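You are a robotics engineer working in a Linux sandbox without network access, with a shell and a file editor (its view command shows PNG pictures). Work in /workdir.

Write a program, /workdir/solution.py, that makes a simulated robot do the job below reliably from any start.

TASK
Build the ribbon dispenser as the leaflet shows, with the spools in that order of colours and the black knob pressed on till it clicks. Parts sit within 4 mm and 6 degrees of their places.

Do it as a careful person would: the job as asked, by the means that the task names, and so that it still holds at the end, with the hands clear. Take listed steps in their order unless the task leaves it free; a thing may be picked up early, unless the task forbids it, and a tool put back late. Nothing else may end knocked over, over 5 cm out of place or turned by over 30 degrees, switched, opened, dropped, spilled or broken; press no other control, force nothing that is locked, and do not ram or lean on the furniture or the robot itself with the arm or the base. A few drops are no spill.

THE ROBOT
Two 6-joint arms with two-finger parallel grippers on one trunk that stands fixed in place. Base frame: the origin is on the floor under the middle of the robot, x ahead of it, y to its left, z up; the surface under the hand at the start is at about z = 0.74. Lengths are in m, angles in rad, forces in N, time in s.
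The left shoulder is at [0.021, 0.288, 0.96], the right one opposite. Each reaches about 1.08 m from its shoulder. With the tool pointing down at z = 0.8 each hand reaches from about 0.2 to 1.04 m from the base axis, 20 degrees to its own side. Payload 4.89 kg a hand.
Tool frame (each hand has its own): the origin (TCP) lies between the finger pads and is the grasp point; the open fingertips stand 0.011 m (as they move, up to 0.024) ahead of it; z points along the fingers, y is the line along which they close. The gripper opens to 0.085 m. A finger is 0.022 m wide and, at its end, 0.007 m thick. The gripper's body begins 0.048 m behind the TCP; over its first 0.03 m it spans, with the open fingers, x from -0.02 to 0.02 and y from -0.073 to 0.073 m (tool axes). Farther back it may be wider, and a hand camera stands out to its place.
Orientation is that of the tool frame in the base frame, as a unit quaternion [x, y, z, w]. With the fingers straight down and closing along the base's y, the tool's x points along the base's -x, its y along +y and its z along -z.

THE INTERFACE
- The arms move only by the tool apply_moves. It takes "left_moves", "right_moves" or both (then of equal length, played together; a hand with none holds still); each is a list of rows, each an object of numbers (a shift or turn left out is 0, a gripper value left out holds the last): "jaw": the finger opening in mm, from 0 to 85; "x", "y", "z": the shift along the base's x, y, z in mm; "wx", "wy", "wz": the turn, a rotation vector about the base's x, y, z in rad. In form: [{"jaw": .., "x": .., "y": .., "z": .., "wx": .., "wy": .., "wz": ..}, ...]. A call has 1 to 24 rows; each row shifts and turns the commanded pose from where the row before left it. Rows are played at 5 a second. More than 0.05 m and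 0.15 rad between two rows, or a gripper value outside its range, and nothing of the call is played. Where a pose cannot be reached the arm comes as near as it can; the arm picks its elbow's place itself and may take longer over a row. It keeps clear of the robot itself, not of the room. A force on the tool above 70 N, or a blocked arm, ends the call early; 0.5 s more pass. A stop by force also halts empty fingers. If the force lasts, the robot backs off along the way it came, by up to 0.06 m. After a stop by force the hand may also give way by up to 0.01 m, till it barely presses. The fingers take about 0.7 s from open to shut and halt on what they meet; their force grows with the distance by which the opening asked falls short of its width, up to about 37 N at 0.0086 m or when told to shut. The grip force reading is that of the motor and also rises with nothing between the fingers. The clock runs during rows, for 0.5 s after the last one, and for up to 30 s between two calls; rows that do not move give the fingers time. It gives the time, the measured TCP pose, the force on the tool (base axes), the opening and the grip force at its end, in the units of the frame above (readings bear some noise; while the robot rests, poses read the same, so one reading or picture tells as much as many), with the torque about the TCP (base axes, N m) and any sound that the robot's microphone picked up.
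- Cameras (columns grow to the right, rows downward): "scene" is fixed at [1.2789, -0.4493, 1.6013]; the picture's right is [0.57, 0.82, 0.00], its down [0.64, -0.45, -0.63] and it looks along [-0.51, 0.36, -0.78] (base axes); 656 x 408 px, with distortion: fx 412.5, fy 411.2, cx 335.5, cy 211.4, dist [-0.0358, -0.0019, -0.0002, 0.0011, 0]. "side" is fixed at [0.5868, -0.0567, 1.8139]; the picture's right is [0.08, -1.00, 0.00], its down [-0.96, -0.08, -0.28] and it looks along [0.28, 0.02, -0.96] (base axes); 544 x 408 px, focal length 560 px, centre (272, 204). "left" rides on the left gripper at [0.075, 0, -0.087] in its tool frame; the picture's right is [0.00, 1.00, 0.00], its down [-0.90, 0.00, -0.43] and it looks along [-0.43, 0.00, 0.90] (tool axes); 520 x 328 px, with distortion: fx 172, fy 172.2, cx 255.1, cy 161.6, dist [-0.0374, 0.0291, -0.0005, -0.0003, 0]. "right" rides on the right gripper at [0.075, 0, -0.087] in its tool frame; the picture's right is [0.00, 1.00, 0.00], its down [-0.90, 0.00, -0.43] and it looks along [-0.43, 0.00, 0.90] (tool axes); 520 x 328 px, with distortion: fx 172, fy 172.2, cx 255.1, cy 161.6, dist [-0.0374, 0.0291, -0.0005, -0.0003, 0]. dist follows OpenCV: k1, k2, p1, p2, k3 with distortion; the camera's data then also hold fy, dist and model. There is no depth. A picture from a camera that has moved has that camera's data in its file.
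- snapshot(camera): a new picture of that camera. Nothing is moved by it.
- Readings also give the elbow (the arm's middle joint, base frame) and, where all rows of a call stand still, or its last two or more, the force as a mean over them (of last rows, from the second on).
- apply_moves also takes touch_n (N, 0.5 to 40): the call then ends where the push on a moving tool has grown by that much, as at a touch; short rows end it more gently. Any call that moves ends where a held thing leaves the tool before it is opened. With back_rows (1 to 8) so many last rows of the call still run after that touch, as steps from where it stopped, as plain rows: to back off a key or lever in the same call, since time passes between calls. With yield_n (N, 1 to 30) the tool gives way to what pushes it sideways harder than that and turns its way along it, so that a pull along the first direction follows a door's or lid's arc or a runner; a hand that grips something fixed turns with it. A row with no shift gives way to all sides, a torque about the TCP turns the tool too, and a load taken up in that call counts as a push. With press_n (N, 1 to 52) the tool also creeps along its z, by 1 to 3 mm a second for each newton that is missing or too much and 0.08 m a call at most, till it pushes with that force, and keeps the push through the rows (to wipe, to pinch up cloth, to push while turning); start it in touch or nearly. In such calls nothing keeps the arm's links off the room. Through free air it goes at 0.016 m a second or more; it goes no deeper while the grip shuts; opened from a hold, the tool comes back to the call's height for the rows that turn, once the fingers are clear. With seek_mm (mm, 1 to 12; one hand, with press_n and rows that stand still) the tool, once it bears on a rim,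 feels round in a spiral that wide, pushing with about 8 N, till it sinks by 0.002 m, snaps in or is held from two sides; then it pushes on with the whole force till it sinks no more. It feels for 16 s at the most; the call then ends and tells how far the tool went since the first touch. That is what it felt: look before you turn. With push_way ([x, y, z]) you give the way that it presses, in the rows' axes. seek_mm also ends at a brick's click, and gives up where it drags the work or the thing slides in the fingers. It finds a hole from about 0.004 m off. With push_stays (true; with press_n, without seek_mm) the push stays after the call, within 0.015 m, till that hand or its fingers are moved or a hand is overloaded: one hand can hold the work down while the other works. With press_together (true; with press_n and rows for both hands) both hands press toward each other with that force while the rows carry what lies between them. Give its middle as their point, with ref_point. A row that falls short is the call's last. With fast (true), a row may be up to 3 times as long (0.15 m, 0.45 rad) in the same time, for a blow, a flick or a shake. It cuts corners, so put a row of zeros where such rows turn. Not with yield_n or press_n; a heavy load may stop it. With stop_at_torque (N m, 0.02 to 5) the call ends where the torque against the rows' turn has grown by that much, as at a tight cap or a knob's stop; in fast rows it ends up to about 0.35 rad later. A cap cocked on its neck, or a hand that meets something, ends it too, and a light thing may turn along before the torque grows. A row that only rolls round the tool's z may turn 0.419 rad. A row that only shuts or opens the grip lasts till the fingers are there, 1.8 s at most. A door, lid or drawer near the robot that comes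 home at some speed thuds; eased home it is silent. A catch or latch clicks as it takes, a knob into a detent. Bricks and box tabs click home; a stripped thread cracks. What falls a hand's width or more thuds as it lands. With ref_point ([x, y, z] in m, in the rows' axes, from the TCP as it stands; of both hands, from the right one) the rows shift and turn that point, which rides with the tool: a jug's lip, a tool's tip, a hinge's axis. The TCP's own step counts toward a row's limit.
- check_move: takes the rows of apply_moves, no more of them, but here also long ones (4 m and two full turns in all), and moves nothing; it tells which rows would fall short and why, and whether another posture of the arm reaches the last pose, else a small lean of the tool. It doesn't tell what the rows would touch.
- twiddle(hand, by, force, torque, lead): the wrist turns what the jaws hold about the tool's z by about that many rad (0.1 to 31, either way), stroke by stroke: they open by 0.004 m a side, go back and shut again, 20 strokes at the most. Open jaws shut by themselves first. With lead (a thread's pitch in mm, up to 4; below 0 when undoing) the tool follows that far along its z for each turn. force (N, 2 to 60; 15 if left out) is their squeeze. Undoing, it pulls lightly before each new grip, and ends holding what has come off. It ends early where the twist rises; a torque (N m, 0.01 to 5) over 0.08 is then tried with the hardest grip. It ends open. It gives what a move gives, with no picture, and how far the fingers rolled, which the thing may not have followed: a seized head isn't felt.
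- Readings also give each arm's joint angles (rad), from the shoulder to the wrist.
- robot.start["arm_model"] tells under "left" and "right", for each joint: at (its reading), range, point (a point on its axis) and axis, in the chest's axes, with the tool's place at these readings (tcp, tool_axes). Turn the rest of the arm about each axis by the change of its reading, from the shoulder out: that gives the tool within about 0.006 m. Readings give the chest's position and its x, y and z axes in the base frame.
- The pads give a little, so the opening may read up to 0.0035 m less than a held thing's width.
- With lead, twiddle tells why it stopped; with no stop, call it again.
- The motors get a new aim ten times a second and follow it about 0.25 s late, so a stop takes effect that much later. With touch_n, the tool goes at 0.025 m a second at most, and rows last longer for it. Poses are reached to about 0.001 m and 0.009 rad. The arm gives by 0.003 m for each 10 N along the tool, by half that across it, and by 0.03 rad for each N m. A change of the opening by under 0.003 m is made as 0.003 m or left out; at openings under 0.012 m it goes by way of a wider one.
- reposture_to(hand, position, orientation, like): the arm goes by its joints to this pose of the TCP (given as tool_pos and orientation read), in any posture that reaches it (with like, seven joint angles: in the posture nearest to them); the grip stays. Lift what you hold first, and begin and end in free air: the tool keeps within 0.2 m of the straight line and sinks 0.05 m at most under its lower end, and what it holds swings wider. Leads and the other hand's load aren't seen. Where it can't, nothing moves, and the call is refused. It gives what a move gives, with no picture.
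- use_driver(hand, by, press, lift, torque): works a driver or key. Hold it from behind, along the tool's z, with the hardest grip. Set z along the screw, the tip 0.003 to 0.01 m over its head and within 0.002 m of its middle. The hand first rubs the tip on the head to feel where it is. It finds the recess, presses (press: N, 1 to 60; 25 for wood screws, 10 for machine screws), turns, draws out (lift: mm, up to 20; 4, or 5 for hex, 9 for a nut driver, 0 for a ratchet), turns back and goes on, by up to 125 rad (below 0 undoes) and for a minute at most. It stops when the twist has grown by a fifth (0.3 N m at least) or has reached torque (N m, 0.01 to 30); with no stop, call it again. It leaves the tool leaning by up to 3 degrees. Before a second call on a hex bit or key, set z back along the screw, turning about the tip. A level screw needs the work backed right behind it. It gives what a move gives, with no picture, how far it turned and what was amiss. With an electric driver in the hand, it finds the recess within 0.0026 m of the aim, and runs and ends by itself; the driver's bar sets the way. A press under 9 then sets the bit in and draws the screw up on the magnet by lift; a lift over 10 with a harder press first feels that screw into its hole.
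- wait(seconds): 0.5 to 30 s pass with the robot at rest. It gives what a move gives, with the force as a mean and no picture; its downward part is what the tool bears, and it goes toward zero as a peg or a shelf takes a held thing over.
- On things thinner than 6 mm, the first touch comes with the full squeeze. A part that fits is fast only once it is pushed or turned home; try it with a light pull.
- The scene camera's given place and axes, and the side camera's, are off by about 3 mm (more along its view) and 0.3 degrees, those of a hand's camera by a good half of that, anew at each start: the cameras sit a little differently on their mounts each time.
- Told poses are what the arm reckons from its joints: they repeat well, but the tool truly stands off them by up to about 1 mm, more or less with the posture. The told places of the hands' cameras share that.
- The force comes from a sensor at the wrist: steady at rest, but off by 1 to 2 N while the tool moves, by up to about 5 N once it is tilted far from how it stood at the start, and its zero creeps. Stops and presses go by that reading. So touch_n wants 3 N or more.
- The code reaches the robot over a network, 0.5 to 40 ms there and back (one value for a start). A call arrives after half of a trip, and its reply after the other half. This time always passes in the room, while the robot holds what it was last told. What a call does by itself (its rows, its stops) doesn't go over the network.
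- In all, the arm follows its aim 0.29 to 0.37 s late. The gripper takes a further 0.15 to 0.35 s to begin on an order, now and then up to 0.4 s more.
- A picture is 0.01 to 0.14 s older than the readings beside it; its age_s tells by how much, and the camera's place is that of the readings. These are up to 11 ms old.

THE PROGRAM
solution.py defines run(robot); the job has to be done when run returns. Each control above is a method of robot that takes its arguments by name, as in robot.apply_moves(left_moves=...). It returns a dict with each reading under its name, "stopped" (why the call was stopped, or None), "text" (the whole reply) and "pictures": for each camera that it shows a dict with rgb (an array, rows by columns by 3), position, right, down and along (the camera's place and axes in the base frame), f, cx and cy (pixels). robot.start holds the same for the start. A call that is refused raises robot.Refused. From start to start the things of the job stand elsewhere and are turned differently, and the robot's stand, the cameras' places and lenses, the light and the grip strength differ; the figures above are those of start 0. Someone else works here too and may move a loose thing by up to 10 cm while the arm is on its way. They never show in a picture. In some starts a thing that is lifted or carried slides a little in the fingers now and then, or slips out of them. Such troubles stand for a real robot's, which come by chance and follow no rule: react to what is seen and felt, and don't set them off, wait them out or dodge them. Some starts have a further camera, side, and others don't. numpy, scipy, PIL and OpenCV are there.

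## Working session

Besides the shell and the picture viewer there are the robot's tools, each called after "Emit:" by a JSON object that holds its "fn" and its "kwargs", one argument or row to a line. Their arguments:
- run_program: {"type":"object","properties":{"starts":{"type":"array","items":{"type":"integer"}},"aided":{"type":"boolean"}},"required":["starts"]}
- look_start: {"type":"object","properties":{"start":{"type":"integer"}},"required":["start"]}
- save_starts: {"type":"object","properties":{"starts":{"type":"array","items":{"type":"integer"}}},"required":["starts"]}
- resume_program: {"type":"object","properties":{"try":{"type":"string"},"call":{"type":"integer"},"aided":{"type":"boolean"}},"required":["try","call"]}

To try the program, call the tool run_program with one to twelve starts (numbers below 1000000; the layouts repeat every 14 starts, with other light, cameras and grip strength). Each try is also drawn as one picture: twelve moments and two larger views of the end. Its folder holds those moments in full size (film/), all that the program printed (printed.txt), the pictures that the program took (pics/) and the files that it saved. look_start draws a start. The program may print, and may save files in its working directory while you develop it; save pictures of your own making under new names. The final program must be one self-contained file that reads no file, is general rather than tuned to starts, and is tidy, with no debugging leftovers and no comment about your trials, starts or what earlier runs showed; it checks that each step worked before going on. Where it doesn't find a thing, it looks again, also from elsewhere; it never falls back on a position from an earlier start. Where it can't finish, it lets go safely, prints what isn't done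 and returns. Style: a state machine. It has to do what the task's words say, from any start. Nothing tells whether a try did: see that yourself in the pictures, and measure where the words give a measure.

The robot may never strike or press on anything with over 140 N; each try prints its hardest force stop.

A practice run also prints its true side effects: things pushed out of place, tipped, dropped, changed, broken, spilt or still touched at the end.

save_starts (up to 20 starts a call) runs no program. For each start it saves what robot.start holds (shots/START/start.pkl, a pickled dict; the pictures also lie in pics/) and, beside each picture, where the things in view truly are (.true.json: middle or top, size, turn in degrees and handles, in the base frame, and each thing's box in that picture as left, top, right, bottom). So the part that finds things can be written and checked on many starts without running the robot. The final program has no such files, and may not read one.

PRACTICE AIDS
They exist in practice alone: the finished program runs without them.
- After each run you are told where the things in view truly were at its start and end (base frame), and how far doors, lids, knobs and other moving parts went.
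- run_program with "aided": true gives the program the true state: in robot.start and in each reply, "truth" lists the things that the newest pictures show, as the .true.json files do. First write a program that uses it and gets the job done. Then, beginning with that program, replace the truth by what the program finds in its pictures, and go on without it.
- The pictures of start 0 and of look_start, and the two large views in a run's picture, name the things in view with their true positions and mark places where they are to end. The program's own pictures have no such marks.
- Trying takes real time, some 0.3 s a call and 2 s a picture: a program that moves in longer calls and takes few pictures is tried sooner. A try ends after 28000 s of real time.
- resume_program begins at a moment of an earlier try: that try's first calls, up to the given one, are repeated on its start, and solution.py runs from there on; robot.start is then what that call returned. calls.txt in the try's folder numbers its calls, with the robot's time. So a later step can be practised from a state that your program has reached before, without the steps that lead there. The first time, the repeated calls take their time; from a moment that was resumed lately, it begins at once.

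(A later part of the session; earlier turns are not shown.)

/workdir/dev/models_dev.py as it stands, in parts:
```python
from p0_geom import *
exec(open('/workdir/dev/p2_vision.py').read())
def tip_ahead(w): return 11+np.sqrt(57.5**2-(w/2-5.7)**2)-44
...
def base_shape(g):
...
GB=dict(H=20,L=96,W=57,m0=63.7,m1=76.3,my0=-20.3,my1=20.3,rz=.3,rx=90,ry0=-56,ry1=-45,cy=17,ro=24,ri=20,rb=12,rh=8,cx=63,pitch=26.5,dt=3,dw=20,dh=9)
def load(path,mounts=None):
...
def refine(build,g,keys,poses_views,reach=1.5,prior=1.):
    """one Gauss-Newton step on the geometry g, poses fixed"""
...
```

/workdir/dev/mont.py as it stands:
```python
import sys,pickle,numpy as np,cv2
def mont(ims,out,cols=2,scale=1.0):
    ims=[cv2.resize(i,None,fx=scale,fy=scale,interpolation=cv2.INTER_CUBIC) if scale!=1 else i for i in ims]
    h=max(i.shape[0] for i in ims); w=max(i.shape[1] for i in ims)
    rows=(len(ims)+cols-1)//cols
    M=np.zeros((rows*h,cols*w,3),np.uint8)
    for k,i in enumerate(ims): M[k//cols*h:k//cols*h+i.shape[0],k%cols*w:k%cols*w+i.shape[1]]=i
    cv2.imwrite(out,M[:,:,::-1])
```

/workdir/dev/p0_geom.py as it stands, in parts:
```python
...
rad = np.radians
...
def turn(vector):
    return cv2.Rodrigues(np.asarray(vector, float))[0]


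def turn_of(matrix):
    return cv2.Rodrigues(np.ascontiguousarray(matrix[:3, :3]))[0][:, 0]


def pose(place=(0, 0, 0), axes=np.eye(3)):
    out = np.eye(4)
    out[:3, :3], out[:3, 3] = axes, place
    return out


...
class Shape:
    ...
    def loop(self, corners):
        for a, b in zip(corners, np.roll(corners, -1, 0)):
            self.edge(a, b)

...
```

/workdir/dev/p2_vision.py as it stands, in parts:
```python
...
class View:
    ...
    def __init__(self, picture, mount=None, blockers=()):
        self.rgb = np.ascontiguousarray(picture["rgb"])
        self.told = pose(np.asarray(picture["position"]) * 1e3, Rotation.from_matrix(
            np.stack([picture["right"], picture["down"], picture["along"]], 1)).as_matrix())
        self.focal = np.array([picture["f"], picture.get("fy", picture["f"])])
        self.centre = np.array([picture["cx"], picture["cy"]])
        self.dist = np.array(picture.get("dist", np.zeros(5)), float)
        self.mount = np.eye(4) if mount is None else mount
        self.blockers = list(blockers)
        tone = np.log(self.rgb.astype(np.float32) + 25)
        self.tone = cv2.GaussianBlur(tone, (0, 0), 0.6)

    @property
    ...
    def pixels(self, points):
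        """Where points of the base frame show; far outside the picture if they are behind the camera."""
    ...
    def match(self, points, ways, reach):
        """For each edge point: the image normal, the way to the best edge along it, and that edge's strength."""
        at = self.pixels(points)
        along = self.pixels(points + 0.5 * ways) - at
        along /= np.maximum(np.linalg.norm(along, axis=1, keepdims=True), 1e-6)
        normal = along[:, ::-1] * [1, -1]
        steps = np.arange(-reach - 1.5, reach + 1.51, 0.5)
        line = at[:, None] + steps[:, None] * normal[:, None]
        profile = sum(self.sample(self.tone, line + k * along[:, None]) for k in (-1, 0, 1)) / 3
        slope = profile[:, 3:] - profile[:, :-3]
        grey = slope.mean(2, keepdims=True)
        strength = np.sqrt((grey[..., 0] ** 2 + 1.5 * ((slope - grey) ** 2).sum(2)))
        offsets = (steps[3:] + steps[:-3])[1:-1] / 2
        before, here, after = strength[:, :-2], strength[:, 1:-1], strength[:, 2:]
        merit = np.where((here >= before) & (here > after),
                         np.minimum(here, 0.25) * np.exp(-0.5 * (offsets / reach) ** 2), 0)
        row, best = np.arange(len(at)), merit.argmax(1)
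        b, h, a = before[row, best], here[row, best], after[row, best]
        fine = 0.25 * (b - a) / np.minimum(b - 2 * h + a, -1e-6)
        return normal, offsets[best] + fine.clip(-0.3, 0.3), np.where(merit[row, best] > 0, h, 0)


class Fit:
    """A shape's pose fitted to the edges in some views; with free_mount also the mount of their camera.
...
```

Emit:
{"fn": "run_program", "kwargs": {
  "starts": [1,2,3,4,7,9,10,13],
  "aided": true
}}

```text
start 1: the program ran to its end; ended at 17 s after 14 calls; force stops 0; side effects: none; picture: runs/005_start1/film.png
truly, at the start (base frame, m): dispenser base middle [0.85, -0.004, 0.755], turned -123.0 degrees; purple satin spool middle [0.759, 0.358, 0.757], turned -90.0 degrees; teal satin spool middle [0.788, 0.177, 0.755], turned -164.0 degrees; yellow satin spool middle [0.88, 0.397, 0.757], turned -86.0 degrees; pink satin spool middle [0.758, 0.274, 0.757], turned -90.0 degrees; red satin spool middle [0.889, 0.254, 0.756], turned 125.0 degrees; beech cheek middle [0.849, -0.172, 0.777], turned -88.0 degrees; beech cheek middle [0.85, -0.232, 0.777], turned -88.0 degrees; spindle middle [0.77, -0.255, 0.76], turned 2.0 degrees; brass guide bar middle [0.716, -0.256, 0.76], turned -178.0 degrees; end knob middle [0.981, -0.303, 0.75], turned -173.0 degrees; spool board middle [0.801, 0.315, 0.743], turned -90.0 degrees; frame board middle [0.801, -0.259, 0.749], turned -88.0 degrees
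truly, at the end (base frame, m): dispenser base middle [0.85, -0.004, 0.755], turned -123.0 degrees; purple satin spool middle [0.759, 0.358, 0.757], turned -90.0 degrees; teal satin spool middle [0.788, 0.177, 0.755], turned -164.0 degrees; yellow satin spool middle [0.88, 0.397, 0.757], turned -86.0 degrees; pink satin spool middle [0.758, 0.274, 0.757], turned -90.0 degrees; red satin spool middle [0.889, 0.254, 0.756], turned 125.0 degrees; beech cheek middle [0.849, -0.172, 0.777], turned -88.0 degrees; beech cheek middle [0.85, -0.232, 0.777], turned -88.0 degrees; spindle middle [0.77, -0.255, 0.76], turned 2.0 degrees; brass guide bar middle [0.716, -0.256, 0.76], turned -178.0 degrees; end knob middle [0.981, -0.303, 0.75], turned -173.0 degrees; spool board middle [0.801, 0.315, 0.743], turned -90.0 degrees; frame board middle [0.801, -0.259, 0.749], turned -88.0 degrees; leaflet middle [1.118, -0.016, 0.873], turned -77.0 degrees; yellow t-shirt middle [1.154, 0.423, 0.762], its own corners (two of the hem, then the upper outer ends) [[1.103, 0.4, 0.743], [1.158, 0.429, 0.742], [1.186, 0.361, 0.741], [1.11, 0.538, 0.741]], the middle of its top edge [1.199, 0.458, 0.742], 22% lying open

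start 2: the program ran to its end; ended at 17 s after 14 calls; force stops 0; side effects: none; picture: runs/005_start2/film.png
truly, at the start (base frame, m): dispenser base middle [0.803, -0.048, 0.755], turned -87.0 degrees; purple satin spool middle [0.775, 0.291, 0.757], turned -80.0 degrees; teal satin spool middle [0.787, 0.099, 0.754], turned -75.0 degrees; yellow satin spool middle [0.788, 0.364, 0.757], turned 16.0 degrees; pink satin spool middle [0.87, 0.104, 0.751], turned 121.0 degrees; red satin spool middle [0.918, 0.257, 0.755], turned 153.0 degrees; beech cheek middle [0.857, -0.232, 0.777], turned -90.0 degrees; beech cheek middle [0.857, -0.292, 0.777], turned -90.0 degrees; spindle middle [0.776, -0.312, 0.76], turned 0.0 degrees; brass guide bar middle [0.722, -0.312, 0.76], turned -180.0 degrees; end knob middle [0.661, -0.294, 0.75], turned 62.0 degrees; spool board middle [0.824, 0.257, 0.743], turned -80.0 degrees; frame board middle [0.807, -0.317, 0.749], turned -90.0 degrees
truly, at the end (base frame, m): dispenser base middle [0.803, -0.048, 0.755], turned -87.0 degrees; purple satin spool middle [0.775, 0.291, 0.757], turned -80.0 degrees; teal satin spool middle [0.787, 0.099, 0.754], turned -75.0 degrees; yellow satin spool middle [0.788, 0.364, 0.757], turned 16.0 degrees; pink satin spool middle [0.87, 0.104, 0.751], turned 121.0 degrees; red satin spool middle [0.918, 0.257, 0.755], turned 153.0 degrees; beech cheek middle [0.857, -0.232, 0.777], turned -90.0 degrees; beech cheek middle [0.857, -0.292, 0.777], turned -90.0 degrees; spindle middle [0.776, -0.312, 0.76], turned 0.0 degrees; brass guide bar middle [0.722, -0.312, 0.76], turned -180.0 degrees; end knob middle [0.661, -0.294, 0.75], turned 62.0 degrees; spool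 board middle [0.824, 0.257, 0.743], turned -80.0 degrees; frame board middle [0.807, -0.317, 0.749], turned -90.0 degrees; leaflet middle [1.108, -0.002, 0.873], turned -95.0 degrees; yellow t-shirt middle [1.154, 0.373, 0.762], its own corners (two of the hem, then the upper outer ends) [[1.103, 0.35, 0.743], [1.158, 0.379, 0.742], [1.186, 0.311, 0.741], [1.11, 0.488, 0.741]], the middle of its top edge [1.199, 0.408, 0.742], 22% lying open

start 3: the program ran to its end; ended at 19 s after 14 calls; force stops 0; side effects: none; picture: runs/005_start3/film.png
truly, at the start (base frame, m): dispenser base middle [0.837, -0.081, 0.755], turned 156.0 degrees; purple satin spool middle [0.76, 0.245, 0.757], turned -90.0 degrees; teal satin spool middle [0.822, 0.061, 0.755], turned 13.0 degrees; yellow satin spool middle [0.844, 0.287, 0.757], turned -90.0 degrees; pink satin spool middle [0.711, 0.101, 0.756], turned 125.0 degrees; red satin spool middle [0.844, 0.203, 0.757], turned -90.0 degrees; beech cheek middle [0.823, -0.288, 0.777], turned -80.0 degrees; beech cheek middle [0.834, -0.347, 0.777], turned -80.0 degrees; spindle middle [0.757, -0.381, 0.76], turned 10.0 degrees; brass guide bar middle [0.704, -0.39, 0.76], turned -170.0 degrees; end knob middle [0.984, -0.451, 0.75], turned -69.0 degrees; frame board middle [0.789, -0.38, 0.749], turned -80.0 degrees; spool board middle [0.802, 0.203, 0.743], turned -90.0 degrees
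truly, at the end (base frame, m): dispenser base middle [0.837, -0.081, 0.755], turned 156.0 degrees; purple satin spool middle [0.76, 0.245, 0.757], turned -90.0 degrees; teal satin spool middle [0.822, 0.061, 0.755], turned 13.0 degrees; yellow satin spool middle [0.844, 0.287, 0.757], turned -90.0 degrees; pink satin spool middle [0.711, 0.101, 0.756], turned 125.0 degrees; red satin spool middle [0.844, 0.203, 0.757], turned -90.0 degrees; beech cheek middle [0.823, -0.288, 0.777], turned -80.0 degrees; beech cheek middle [0.834, -0.347, 0.777], turned -80.0 degrees; spindle middle [0.757, -0.381, 0.76], turned 10.0 degrees; brass guide bar middle [0.704, -0.39, 0.76], turned -170.0 degrees; end knob middle [0.984, -0.451, 0.75], turned -69.0 degrees; spool board middle [0.802, 0.203, 0.743], turned -90.0 degrees; frame board middle [0.789, -0.38, 0.749], turned -80.0 degrees; leaflet middle [1.076, -0.019, 0.873], turned -95.0 degrees; yellow t-shirt middle [1.154, 0.323, 0.762], its own corners (two of the hem, then the upper outer ends) [[1.103, 0.3, 0.743], [1.158, 0.329, 0.742], [1.186, 0.261, 0.741], [1.11, 0.438, 0.741]], the middle of its top edge [1.199, 0.358, 0.742], 22% lying open

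start 4: the program ran to its end; ended at 16 s after 14 calls; force stops 0; side effects: none; picture: runs/005_start4/film.png
truly, at the start (base frame, m): dispenser base middle [0.824, -0.044, 0.755], turned 18.0 degrees; purple satin spool middle [0.773, 0.291, 0.757], turned -93.0 degrees; teal satin spool middle [0.845, 0.148, 0.757], turned 97.0 degrees; yellow satin spool middle [0.828, 0.36, 0.757], turned 15.0 degrees; pink satin spool middle [0.723, 0.177, 0.757], turned -179.0 degrees; red satin spool middle [0.919, 0.265, 0.754], turned -60.0 degrees; beech cheek middle [0.844, -0.237, 0.777], turned -100.0 degrees; beech cheek middle [0.834, -0.296, 0.777], turned -100.0 degrees; spindle middle [0.751, -0.302, 0.76], turned -10.0 degrees; brass guide bar middle [0.697, -0.292, 0.76], turned 170.0 degrees; end knob middle [0.866, -0.352, 0.756], turned -134.0 degrees; frame board middle [0.78, -0.312, 0.749], turned -100.0 degrees; spool board middle [0.812, 0.247, 0.743], turned -93.0 degrees
truly, at the end (base frame, m): dispenser base middle [0.824, -0.044, 0.755], turned 18.0 degrees; purple satin spool middle [0.773, 0.291, 0.757], turned -93.0 degrees; teal satin spool middle [0.845, 0.148, 0.757], turned 97.0 degrees; yellow satin spool middle [0.828, 0.36, 0.757], turned 15.0 degrees; pink satin spool middle [0.723, 0.177, 0.757], turned -179.0 degrees; red satin spool middle [0.919, 0.265, 0.754], turned -60.0 degrees; beech cheek middle [0.844, -0.237, 0.777], turned -100.0 degrees; beech cheek middle [0.834, -0.296, 0.777], turned -100.0 degrees; spindle middle [0.751, -0.302, 0.76], turned -10.0 degrees; brass guide bar middle [0.697, -0.292, 0.76], turned 170.0 degrees; end knob middle [0.866, -0.352, 0.756], turned -134.0 degrees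; spool board middle [0.812, 0.247, 0.743], turned -93.0 degrees; leaflet middle [1.076, 0.056, 0.873], turned -92.0 degrees; frame board middle [0.78, -0.312, 0.749], turned -100.0 degrees; yellow t-shirt middle [1.154, 0.373, 0.762], its own corners (two of the hem, then the upper outer ends) [[1.103, 0.35, 0.743], [1.158, 0.379, 0.742], [1.186, 0.311, 0.741], [1.11, 0.488, 0.741]], the middle of its top edge [1.199, 0.408, 0.742], 22% lying open

start 7: the program ran to its end; ended at 18 s after 14 calls; force stops 0; side effects: none; picture: runs/005_start7/film.png
truly, at the start (base frame, m): dispenser base middle [0.86, -0.017, 0.755], turned -180.0 degrees; purple satin spool middle [0.798, 0.339, 0.757], turned -127.0 degrees; teal satin spool middle [0.911, 0.21, 0.757], turned 75.0 degrees; yellow satin spool middle [0.877, 0.367, 0.757], turned -102.0 degrees; pink satin spool middle [0.78, 0.225, 0.757], turned -163.0 degrees; red satin spool middle [0.985, 0.272, 0.751], turned 178.0 degrees; beech cheek middle [0.907, -0.182, 0.777], turned -90.0 degrees; beech cheek middle [0.907, -0.242, 0.777], turned -90.0 degrees; spindle middle [0.826, -0.262, 0.76], turned 0.0 degrees; brass guide bar middle [0.772, -0.262, 0.76], turned -180.0 degrees; end knob middle [0.977, -0.322, 0.753], turned -160.0 degrees; frame board middle [0.857, -0.267, 0.749], turned -90.0 degrees
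truly, at the end (base frame, m): dispenser base middle [0.86, -0.017, 0.755], turned -180.0 degrees; purple satin spool middle [0.798, 0.339, 0.757], turned -127.0 degrees; teal satin spool middle [0.911, 0.21, 0.757], turned 75.0 degrees; yellow satin spool middle [0.877, 0.367, 0.757], turned -102.0 degrees; pink satin spool middle [0.78, 0.225, 0.757], turned -163.0 degrees; red satin spool middle [0.985, 0.272, 0.751], turned 178.0 degrees; beech cheek middle [0.907, -0.182, 0.777], turned -90.0 degrees; beech cheek middle [0.907, -0.242, 0.777], turned -90.0 degrees; spindle middle [0.826, -0.262, 0.76], turned 0.0 degrees; brass guide bar middle [0.772, -0.262, 0.76], turned -180.0 degrees; end knob middle [0.977, -0.322, 0.753], turned -160.0 degrees; spool board middle [0.852, 0.303, 0.743], turned -90.0 degrees; leaflet middle [1.12, -0.002, 0.873], turned -78.0 degrees; frame board middle [0.857, -0.267, 0.749], turned -90.0 degrees; yellow t-shirt middle [1.204, 0.423, 0.762], its own corners (two of the hem, then the upper outer ends) [[1.153, 0.4, 0.743], [1.208, 0.429, 0.742], [1.236, 0.361, 0.741], [1.16, 0.538, 0.741]], the middle of its top edge [1.249, 0.458, 0.742], 22% lying open

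start 9: the program ran to its end; ended at 18 s after 14 calls; force stops 0; side effects: none; picture: runs/005_start9/film.png
truly, at the start (base frame, m): dispenser base middle [0.905, -0.067, 0.755], turned -25.0 degrees; purple satin spool middle [0.825, 0.303, 0.757], turned 30.0 degrees; teal satin spool middle [0.818, 0.207, 0.757], turned 45.0 degrees; yellow satin spool middle [0.93, 0.368, 0.757], turned 149.0 degrees; pink satin spool middle [0.768, 0.08, 0.751], turned -169.0 degrees; red satin spool middle [0.954, 0.267, 0.754], turned -176.0 degrees; beech cheek middle [0.904, -0.234, 0.777], turned -94.0 degrees; beech cheek middle [0.899, -0.294, 0.777], turned -94.0 degrees; spindle middle [0.817, -0.308, 0.76], turned -4.0 degrees; brass guide bar middle [0.763, -0.304, 0.76], turned 176.0 degrees; end knob middle [1.042, -0.305, 0.75], turned -82.0 degrees; frame board middle [0.848, -0.315, 0.749], turned -94.0 degrees
truly, at the end (base frame, m): dispenser base middle [0.905, -0.067, 0.755], turned -25.0 degrees; purple satin spool middle [0.825, 0.303, 0.757], turned 30.0 degrees; teal satin spool middle [0.818, 0.207, 0.757], turned 45.0 degrees; yellow satin spool middle [0.93, 0.368, 0.757], turned 149.0 degrees; pink satin spool middle [0.768, 0.08, 0.751], turned -169.0 degrees; red satin spool middle [0.954, 0.267, 0.754], turned -176.0 degrees; beech cheek middle [0.904, -0.234, 0.777], turned -94.0 degrees; beech cheek middle [0.899, -0.294, 0.777], turned -94.0 degrees; spindle middle [0.817, -0.308, 0.76], turned -4.0 degrees; brass guide bar middle [0.763, -0.304, 0.76], turned 176.0 degrees; end knob middle [1.042, -0.305, 0.75], turned -82.0 degrees; spool board middle [0.852, 0.253, 0.743], turned -90.0 degrees; leaflet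 middle [1.142, 0.042, 0.873], turned -86.0 degrees; frame board middle [0.848, -0.315, 0.749], turned -94.0 degrees; yellow t-shirt middle [1.204, 0.373, 0.762], its own corners (two of the hem, then the upper outer ends) [[1.153, 0.35, 0.743], [1.208, 0.379, 0.742], [1.236, 0.311, 0.741], [1.16, 0.488, 0.741]], the middle of its top edge [1.249, 0.408, 0.742], 22% lying open

start 10: the program ran to its end; ended at 18 s after 14 calls; force stops 0; side effects: none; picture: runs/005_start10/film.png
truly, at the start (base frame, m): dispenser base middle [0.861, -0.093, 0.755], turned -124.0 degrees; purple satin spool middle [0.82, 0.303, 0.757], turned 175.0 degrees; teal satin spool middle [0.895, 0.066, 0.756], turned 8.0 degrees; yellow satin spool middle [0.898, 0.279, 0.757], turned -90.0 degrees; pink satin spool middle [0.766, 0.086, 0.756], turned -81.0 degrees; red satin spool middle [0.903, 0.179, 0.757], turned 24.0 degrees; beech cheek middle [0.907, -0.282, 0.777], turned -90.0 degrees; beech cheek middle [0.907, -0.342, 0.777], turned -90.0 degrees; spindle middle [0.826, -0.362, 0.76], turned 0.0 degrees; brass guide bar middle [0.772, -0.362, 0.76], turned -180.0 degrees; end knob middle [0.933, -0.411, 0.756], turned -51.0 degrees; frame board middle [0.857, -0.367, 0.749], turned -90.0 degrees; spool board middle [0.856, 0.195, 0.743], turned -90.0 degrees
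truly, at the end (base frame, m): dispenser base middle [0.861, -0.093, 0.755], turned -124.0 degrees; purple satin spool middle [0.82, 0.303, 0.757], turned 175.0 degrees; teal satin spool middle [0.895, 0.066, 0.756], turned 8.0 degrees; yellow satin spool middle [0.898, 0.279, 0.757], turned -90.0 degrees; pink satin spool middle [0.766, 0.086, 0.756], turned -81.0 degrees; red satin spool middle [0.903, 0.179, 0.757], turned 24.0 degrees; beech cheek middle [0.907, -0.282, 0.777], turned -90.0 degrees; beech cheek middle [0.907, -0.342, 0.777], turned -90.0 degrees; spindle middle [0.826, -0.362, 0.76], turned 0.0 degrees; brass guide bar middle [0.772, -0.362, 0.76], turned -180.0 degrees; end knob middle [0.933, -0.411, 0.756], turned -51.0 degrees; spool board middle [0.856, 0.195, 0.743], turned -90.0 degrees; frame board middle [0.857, -0.367, 0.749], turned -90.0 degrees; leaflet middle [1.132, -0.045, 0.873], turned -101.0 degrees; yellow t-shirt middle [1.204, 0.323, 0.762], its own corners (two of the hem, then the upper outer ends) [[1.153, 0.3, 0.743], [1.208, 0.329, 0.742], [1.236, 0.261, 0.741], [1.16, 0.438, 0.741]], the middle of its top edge [1.249, 0.358, 0.742], 22% lying open

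start 13: the program ran to its end; ended at 23 s after 14 calls; force stops 0; side effects: none; picture: runs/005_start13/film.png
truly, at the start (base frame, m): dispenser base middle [0.767, -0.106, 0.755], turned 178.0 degrees; purple satin spool middle [0.789, 0.292, 0.757], turned 98.0 degrees; teal satin spool middle [0.865, 0.112, 0.757], turned -21.0 degrees; yellow satin spool middle [0.861, 0.283, 0.757], turned -93.0 degrees; pink satin spool middle [0.738, 0.126, 0.757], turned -96.0 degrees; red satin spool middle [0.84, 0.208, 0.757], turned 153.0 degrees; beech cheek middle [0.841, -0.265, 0.777], turned -86.0 degrees; beech cheek middle [0.846, -0.325, 0.777], turned -86.0 degrees; spindle middle [0.766, -0.351, 0.76], turned 4.0 degrees; brass guide bar middle [0.713, -0.355, 0.76], turned -176.0 degrees; end knob middle [0.944, -0.47, 0.75], turned 30.0 degrees; frame board middle [0.798, -0.353, 0.749], turned -86.0 degrees
truly, at the end (base frame, m): dispenser base middle [0.767, -0.106, 0.755], turned 178.0 degrees; purple satin spool middle [0.789, 0.292, 0.757], turned 98.0 degrees; teal satin spool middle [0.865, 0.112, 0.757], turned -21.0 degrees; yellow satin spool middle [0.861, 0.283, 0.757], turned -93.0 degrees; pink satin spool middle [0.738, 0.126, 0.757], turned -96.0 degrees; red satin spool middle [0.84, 0.208, 0.757], turned 153.0 degrees; beech cheek middle [0.841, -0.265, 0.777], turned -86.0 degrees; beech cheek middle [0.846, -0.325, 0.777], turned -86.0 degrees; spindle middle [0.766, -0.351, 0.76], turned 4.0 degrees; brass guide bar middle [0.713, -0.355, 0.76], turned -176.0 degrees; end knob middle [0.944, -0.47, 0.75], turned 30.0 degrees; spool board middle [0.815, 0.201, 0.743], turned -93.0 degrees; frame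 board middle [0.798, -0.353, 0.749], turned -86.0 degrees; yellow t-shirt middle [1.154, 0.323, 0.762], its own corners (two of the hem, then the upper outer ends) [[1.103, 0.3, 0.743], [1.158, 0.329, 0.742], [1.186, 0.261, 0.741], [1.11, 0.438, 0.741]], the middle of its top edge [1.199, 0.358, 0.742], 22% lying open; leaflet middle [1.106, -0.113, 0.873], turned -75.0 degrees
```

```bash
cd /workdir/dev; python3 - <<'E'
from models_dev import *
from mont import mont
import glob
ims=[]
for p in sorted(glob.glob('../runs/*/log.pkl'))[3:]:
    V,M=load(p); print(p)
    ims+=[cv2.resize(V[i].rgb,(325,205),interpolation=cv2.INTER_AREA) for i in(0,1,2,3,4)]
mont(ims[:30],'../v/a.png',cols=5)
E
```

```text
../runs/005_start1/log.pkl
../runs/005_start10/log.pkl
../runs/005_start13/log.pkl
../runs/005_start2/log.pkl
../runs/005_start3/log.pkl
../runs/005_start4/log.pkl
../runs/005_start7/log.pkl
../runs/005_start9/log.pkl
```

View /workdir/v/a.png

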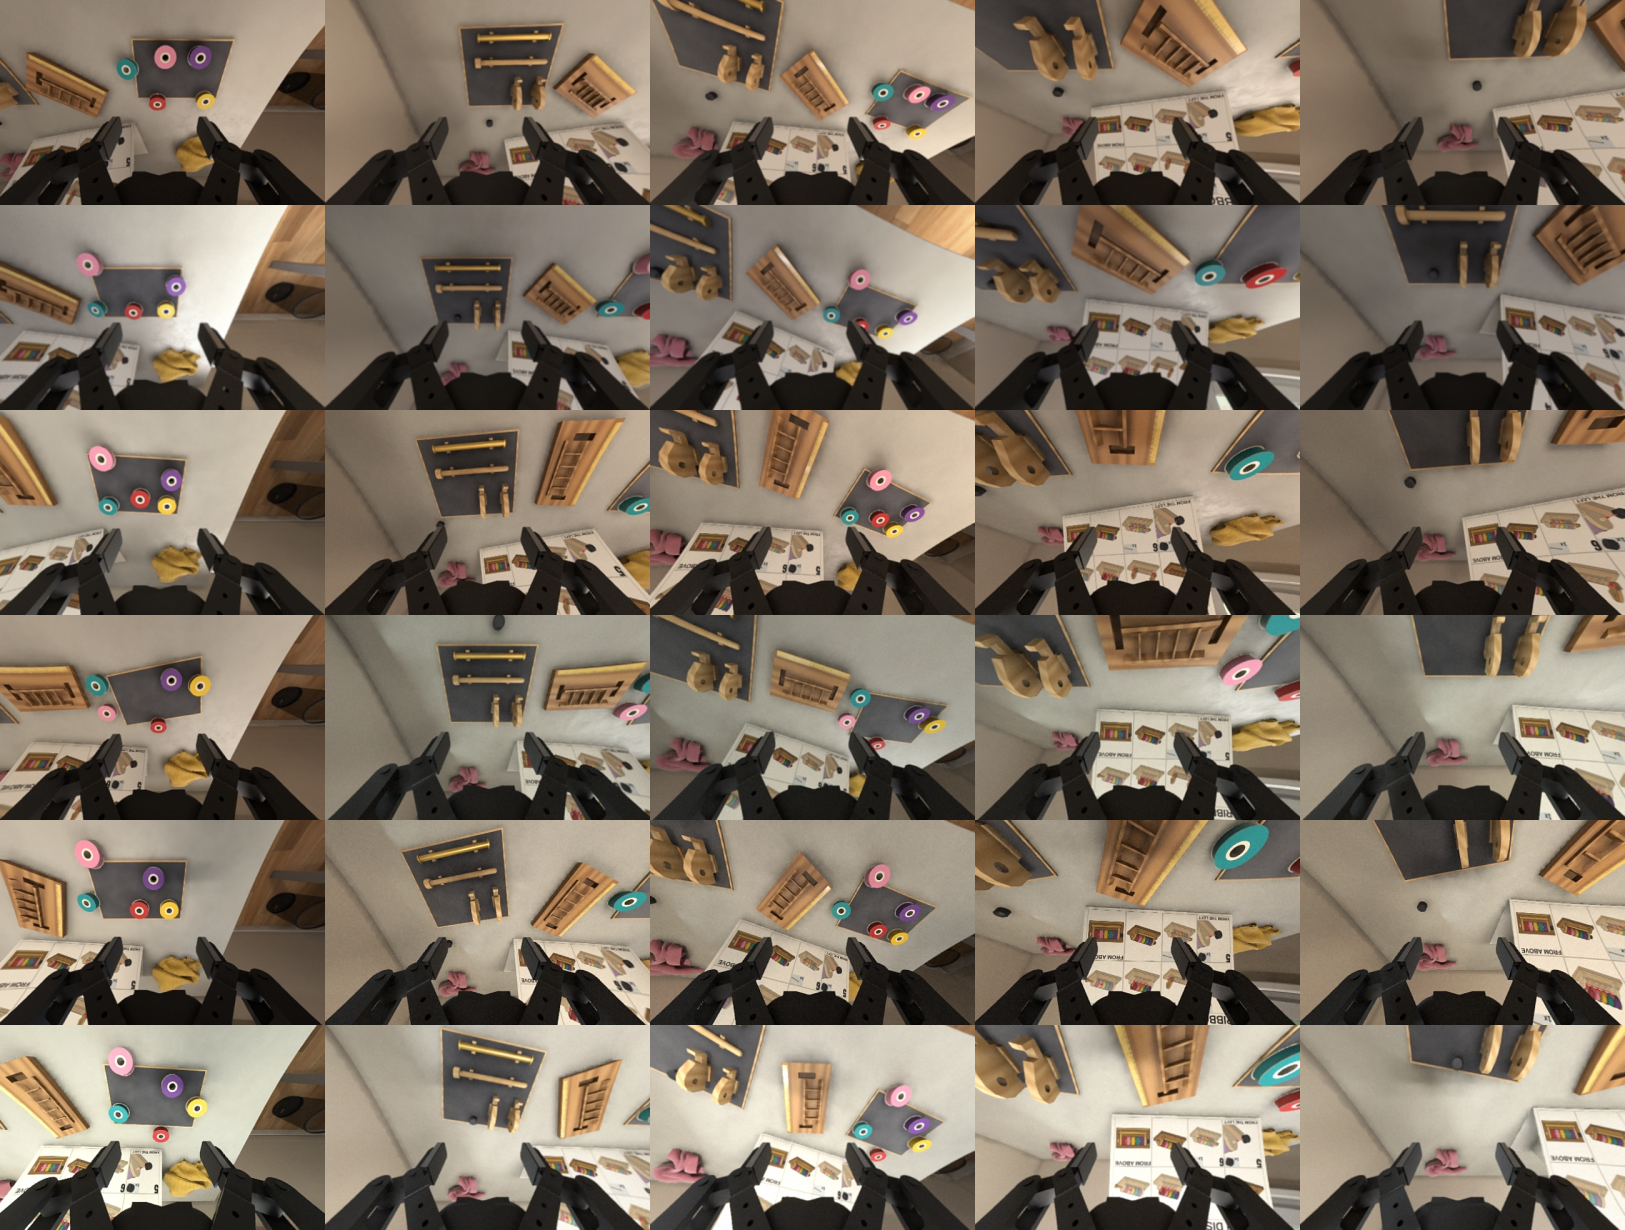

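```bash
cd /workdir/dev
python3 - <<'E'
s=open('p2_vision.py').read()
s=s.replace("""        tone = np.log(self.rgb.astype(np.float32) + 25)
        self.tone = cv2.GaussianBlur(tone, (0, 0), 0.6)
""","""        self.tone = cv2.GaussianBlur(self.rgb.astype(np.float32), (0, 0), 0.6)
""")
s=s.replace("""        merit = np.where((here >= before) & (here > after),
                         np.minimum(here, 0.25) * np.exp(-0.5 * (offsets / reach) ** 2), 0)
""","""        contrast = here / ((profile[:, 3:] + profile[:, :-3]).mean(2)[:, 1:-1] / 2 + 25)
        merit = np.where((here >= before) & (here > after),
                         np.minimum(contrast, 0.25) * np.exp(-0.5 * (offsets / reach) ** 2), 0)
""")
s=s.replace("np.where(merit[row, best] > 0, h, 0)","(merit[row, best] > 0) * contrast[row, best]")
open('p2_vision.py','w').write(s)
E
python3 - <<'E'
from models_dev import *
from mont import mont
import glob
np.set_printoptions(precision=2,suppress=True,linewidth=200)
V,M=load('../runs/002_start0/log.pkl'); W,_=load('../runs/003_start0/log.pkl',M)
pr=lambda g:print({k:round(float(x),1) for k,x in g.items()})
def bs(g):
    s=base_shape(g); L,Wd=g['L'],g['W']; s.loop([(-L,-Wd,g['z0']),(L,-Wd,g['z0']),(L,Wd,g['z0']),(-L,Wd,g['z0'])]); return s
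g=dict(GB,H=20,dh=10.5,pitch=26.2,z0=0); T=pose((860.9,-36.8,740),turn(Z*rad(-37.4))); vs=V[5:9]
T2=pose((771,-33,740),turn(Z*rad(-76))); ws=W[1:7]
for it in range(12):
    T=Fit(bs(g),T,vs,[5,5,1,.003,.003,.05]).pose
    f=Fit(bs(g),T2,ws,[5,5,1,.003,.003,.05],free_mount=True); T2=f.pose
    g=refine(bs,g,[k for k in g if k not in('H',)],[(T,v) for v in vs]+[(T2,v) for v in ws])
print(f.share,T[:3,3],T2[:3,3],M['right'][:3,3],turn_of(M['right'])*1e3); pr(g)
def cr(v,c,r):
    p=v.pixels(np.array([c]))[0].astype(int); im=v.rgb[max(0,p[1]-r):p[1]+r,max(0,p[0]-r):p[0]+r].astype(float)
    return np.clip(cv2.resize(im,(260,260),interpolation=cv2.INTER_CUBIC)*170/np.percentile(im,80),0,255).astype(np.uint8)
k=[965,-426,756]
ims=[cr(V[10],k,50),cr(V[13],k,25),cr(W[24],k,30)]
for n in(10,4,7):
    U,_=load(f'../runs/005_start{n}/log.pkl'); k=[np.array(t['centre'])*1e3 for t in U[4].log['truth'] if 'knob' in t['name']][0]; ims.append(cr(U[4],k,24))
mont(ims,'../v/a.png',cols=6)
E
```

```text
0.9155772562608285 [860.96 -35.97 739.47] [771.49 -33.7  739.46] [-0.63  1.15 -1.04] [-2.32  5.54 -4.75]
{'H': 20.0, 'L': 96.5, 'W': 56.7, 'm0': 64.1, 'm1': 76.8, 'my0': -19.8, 'my1': 21.1, 'rz': 0.4, 'rx': 90.8, 'ry0': -56.6, 'ry1': -44.9, 'cy': 17.1, 'ro': 24.2, 'ri': 19.7, 'rb': 11.0, 'rh': 7.8, 'cx': 63.4, 'pitch': 26.2, 'dt': 2.9, 'dw': 20.0, 'dh': 11.0, 'z0': 0.8}
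```

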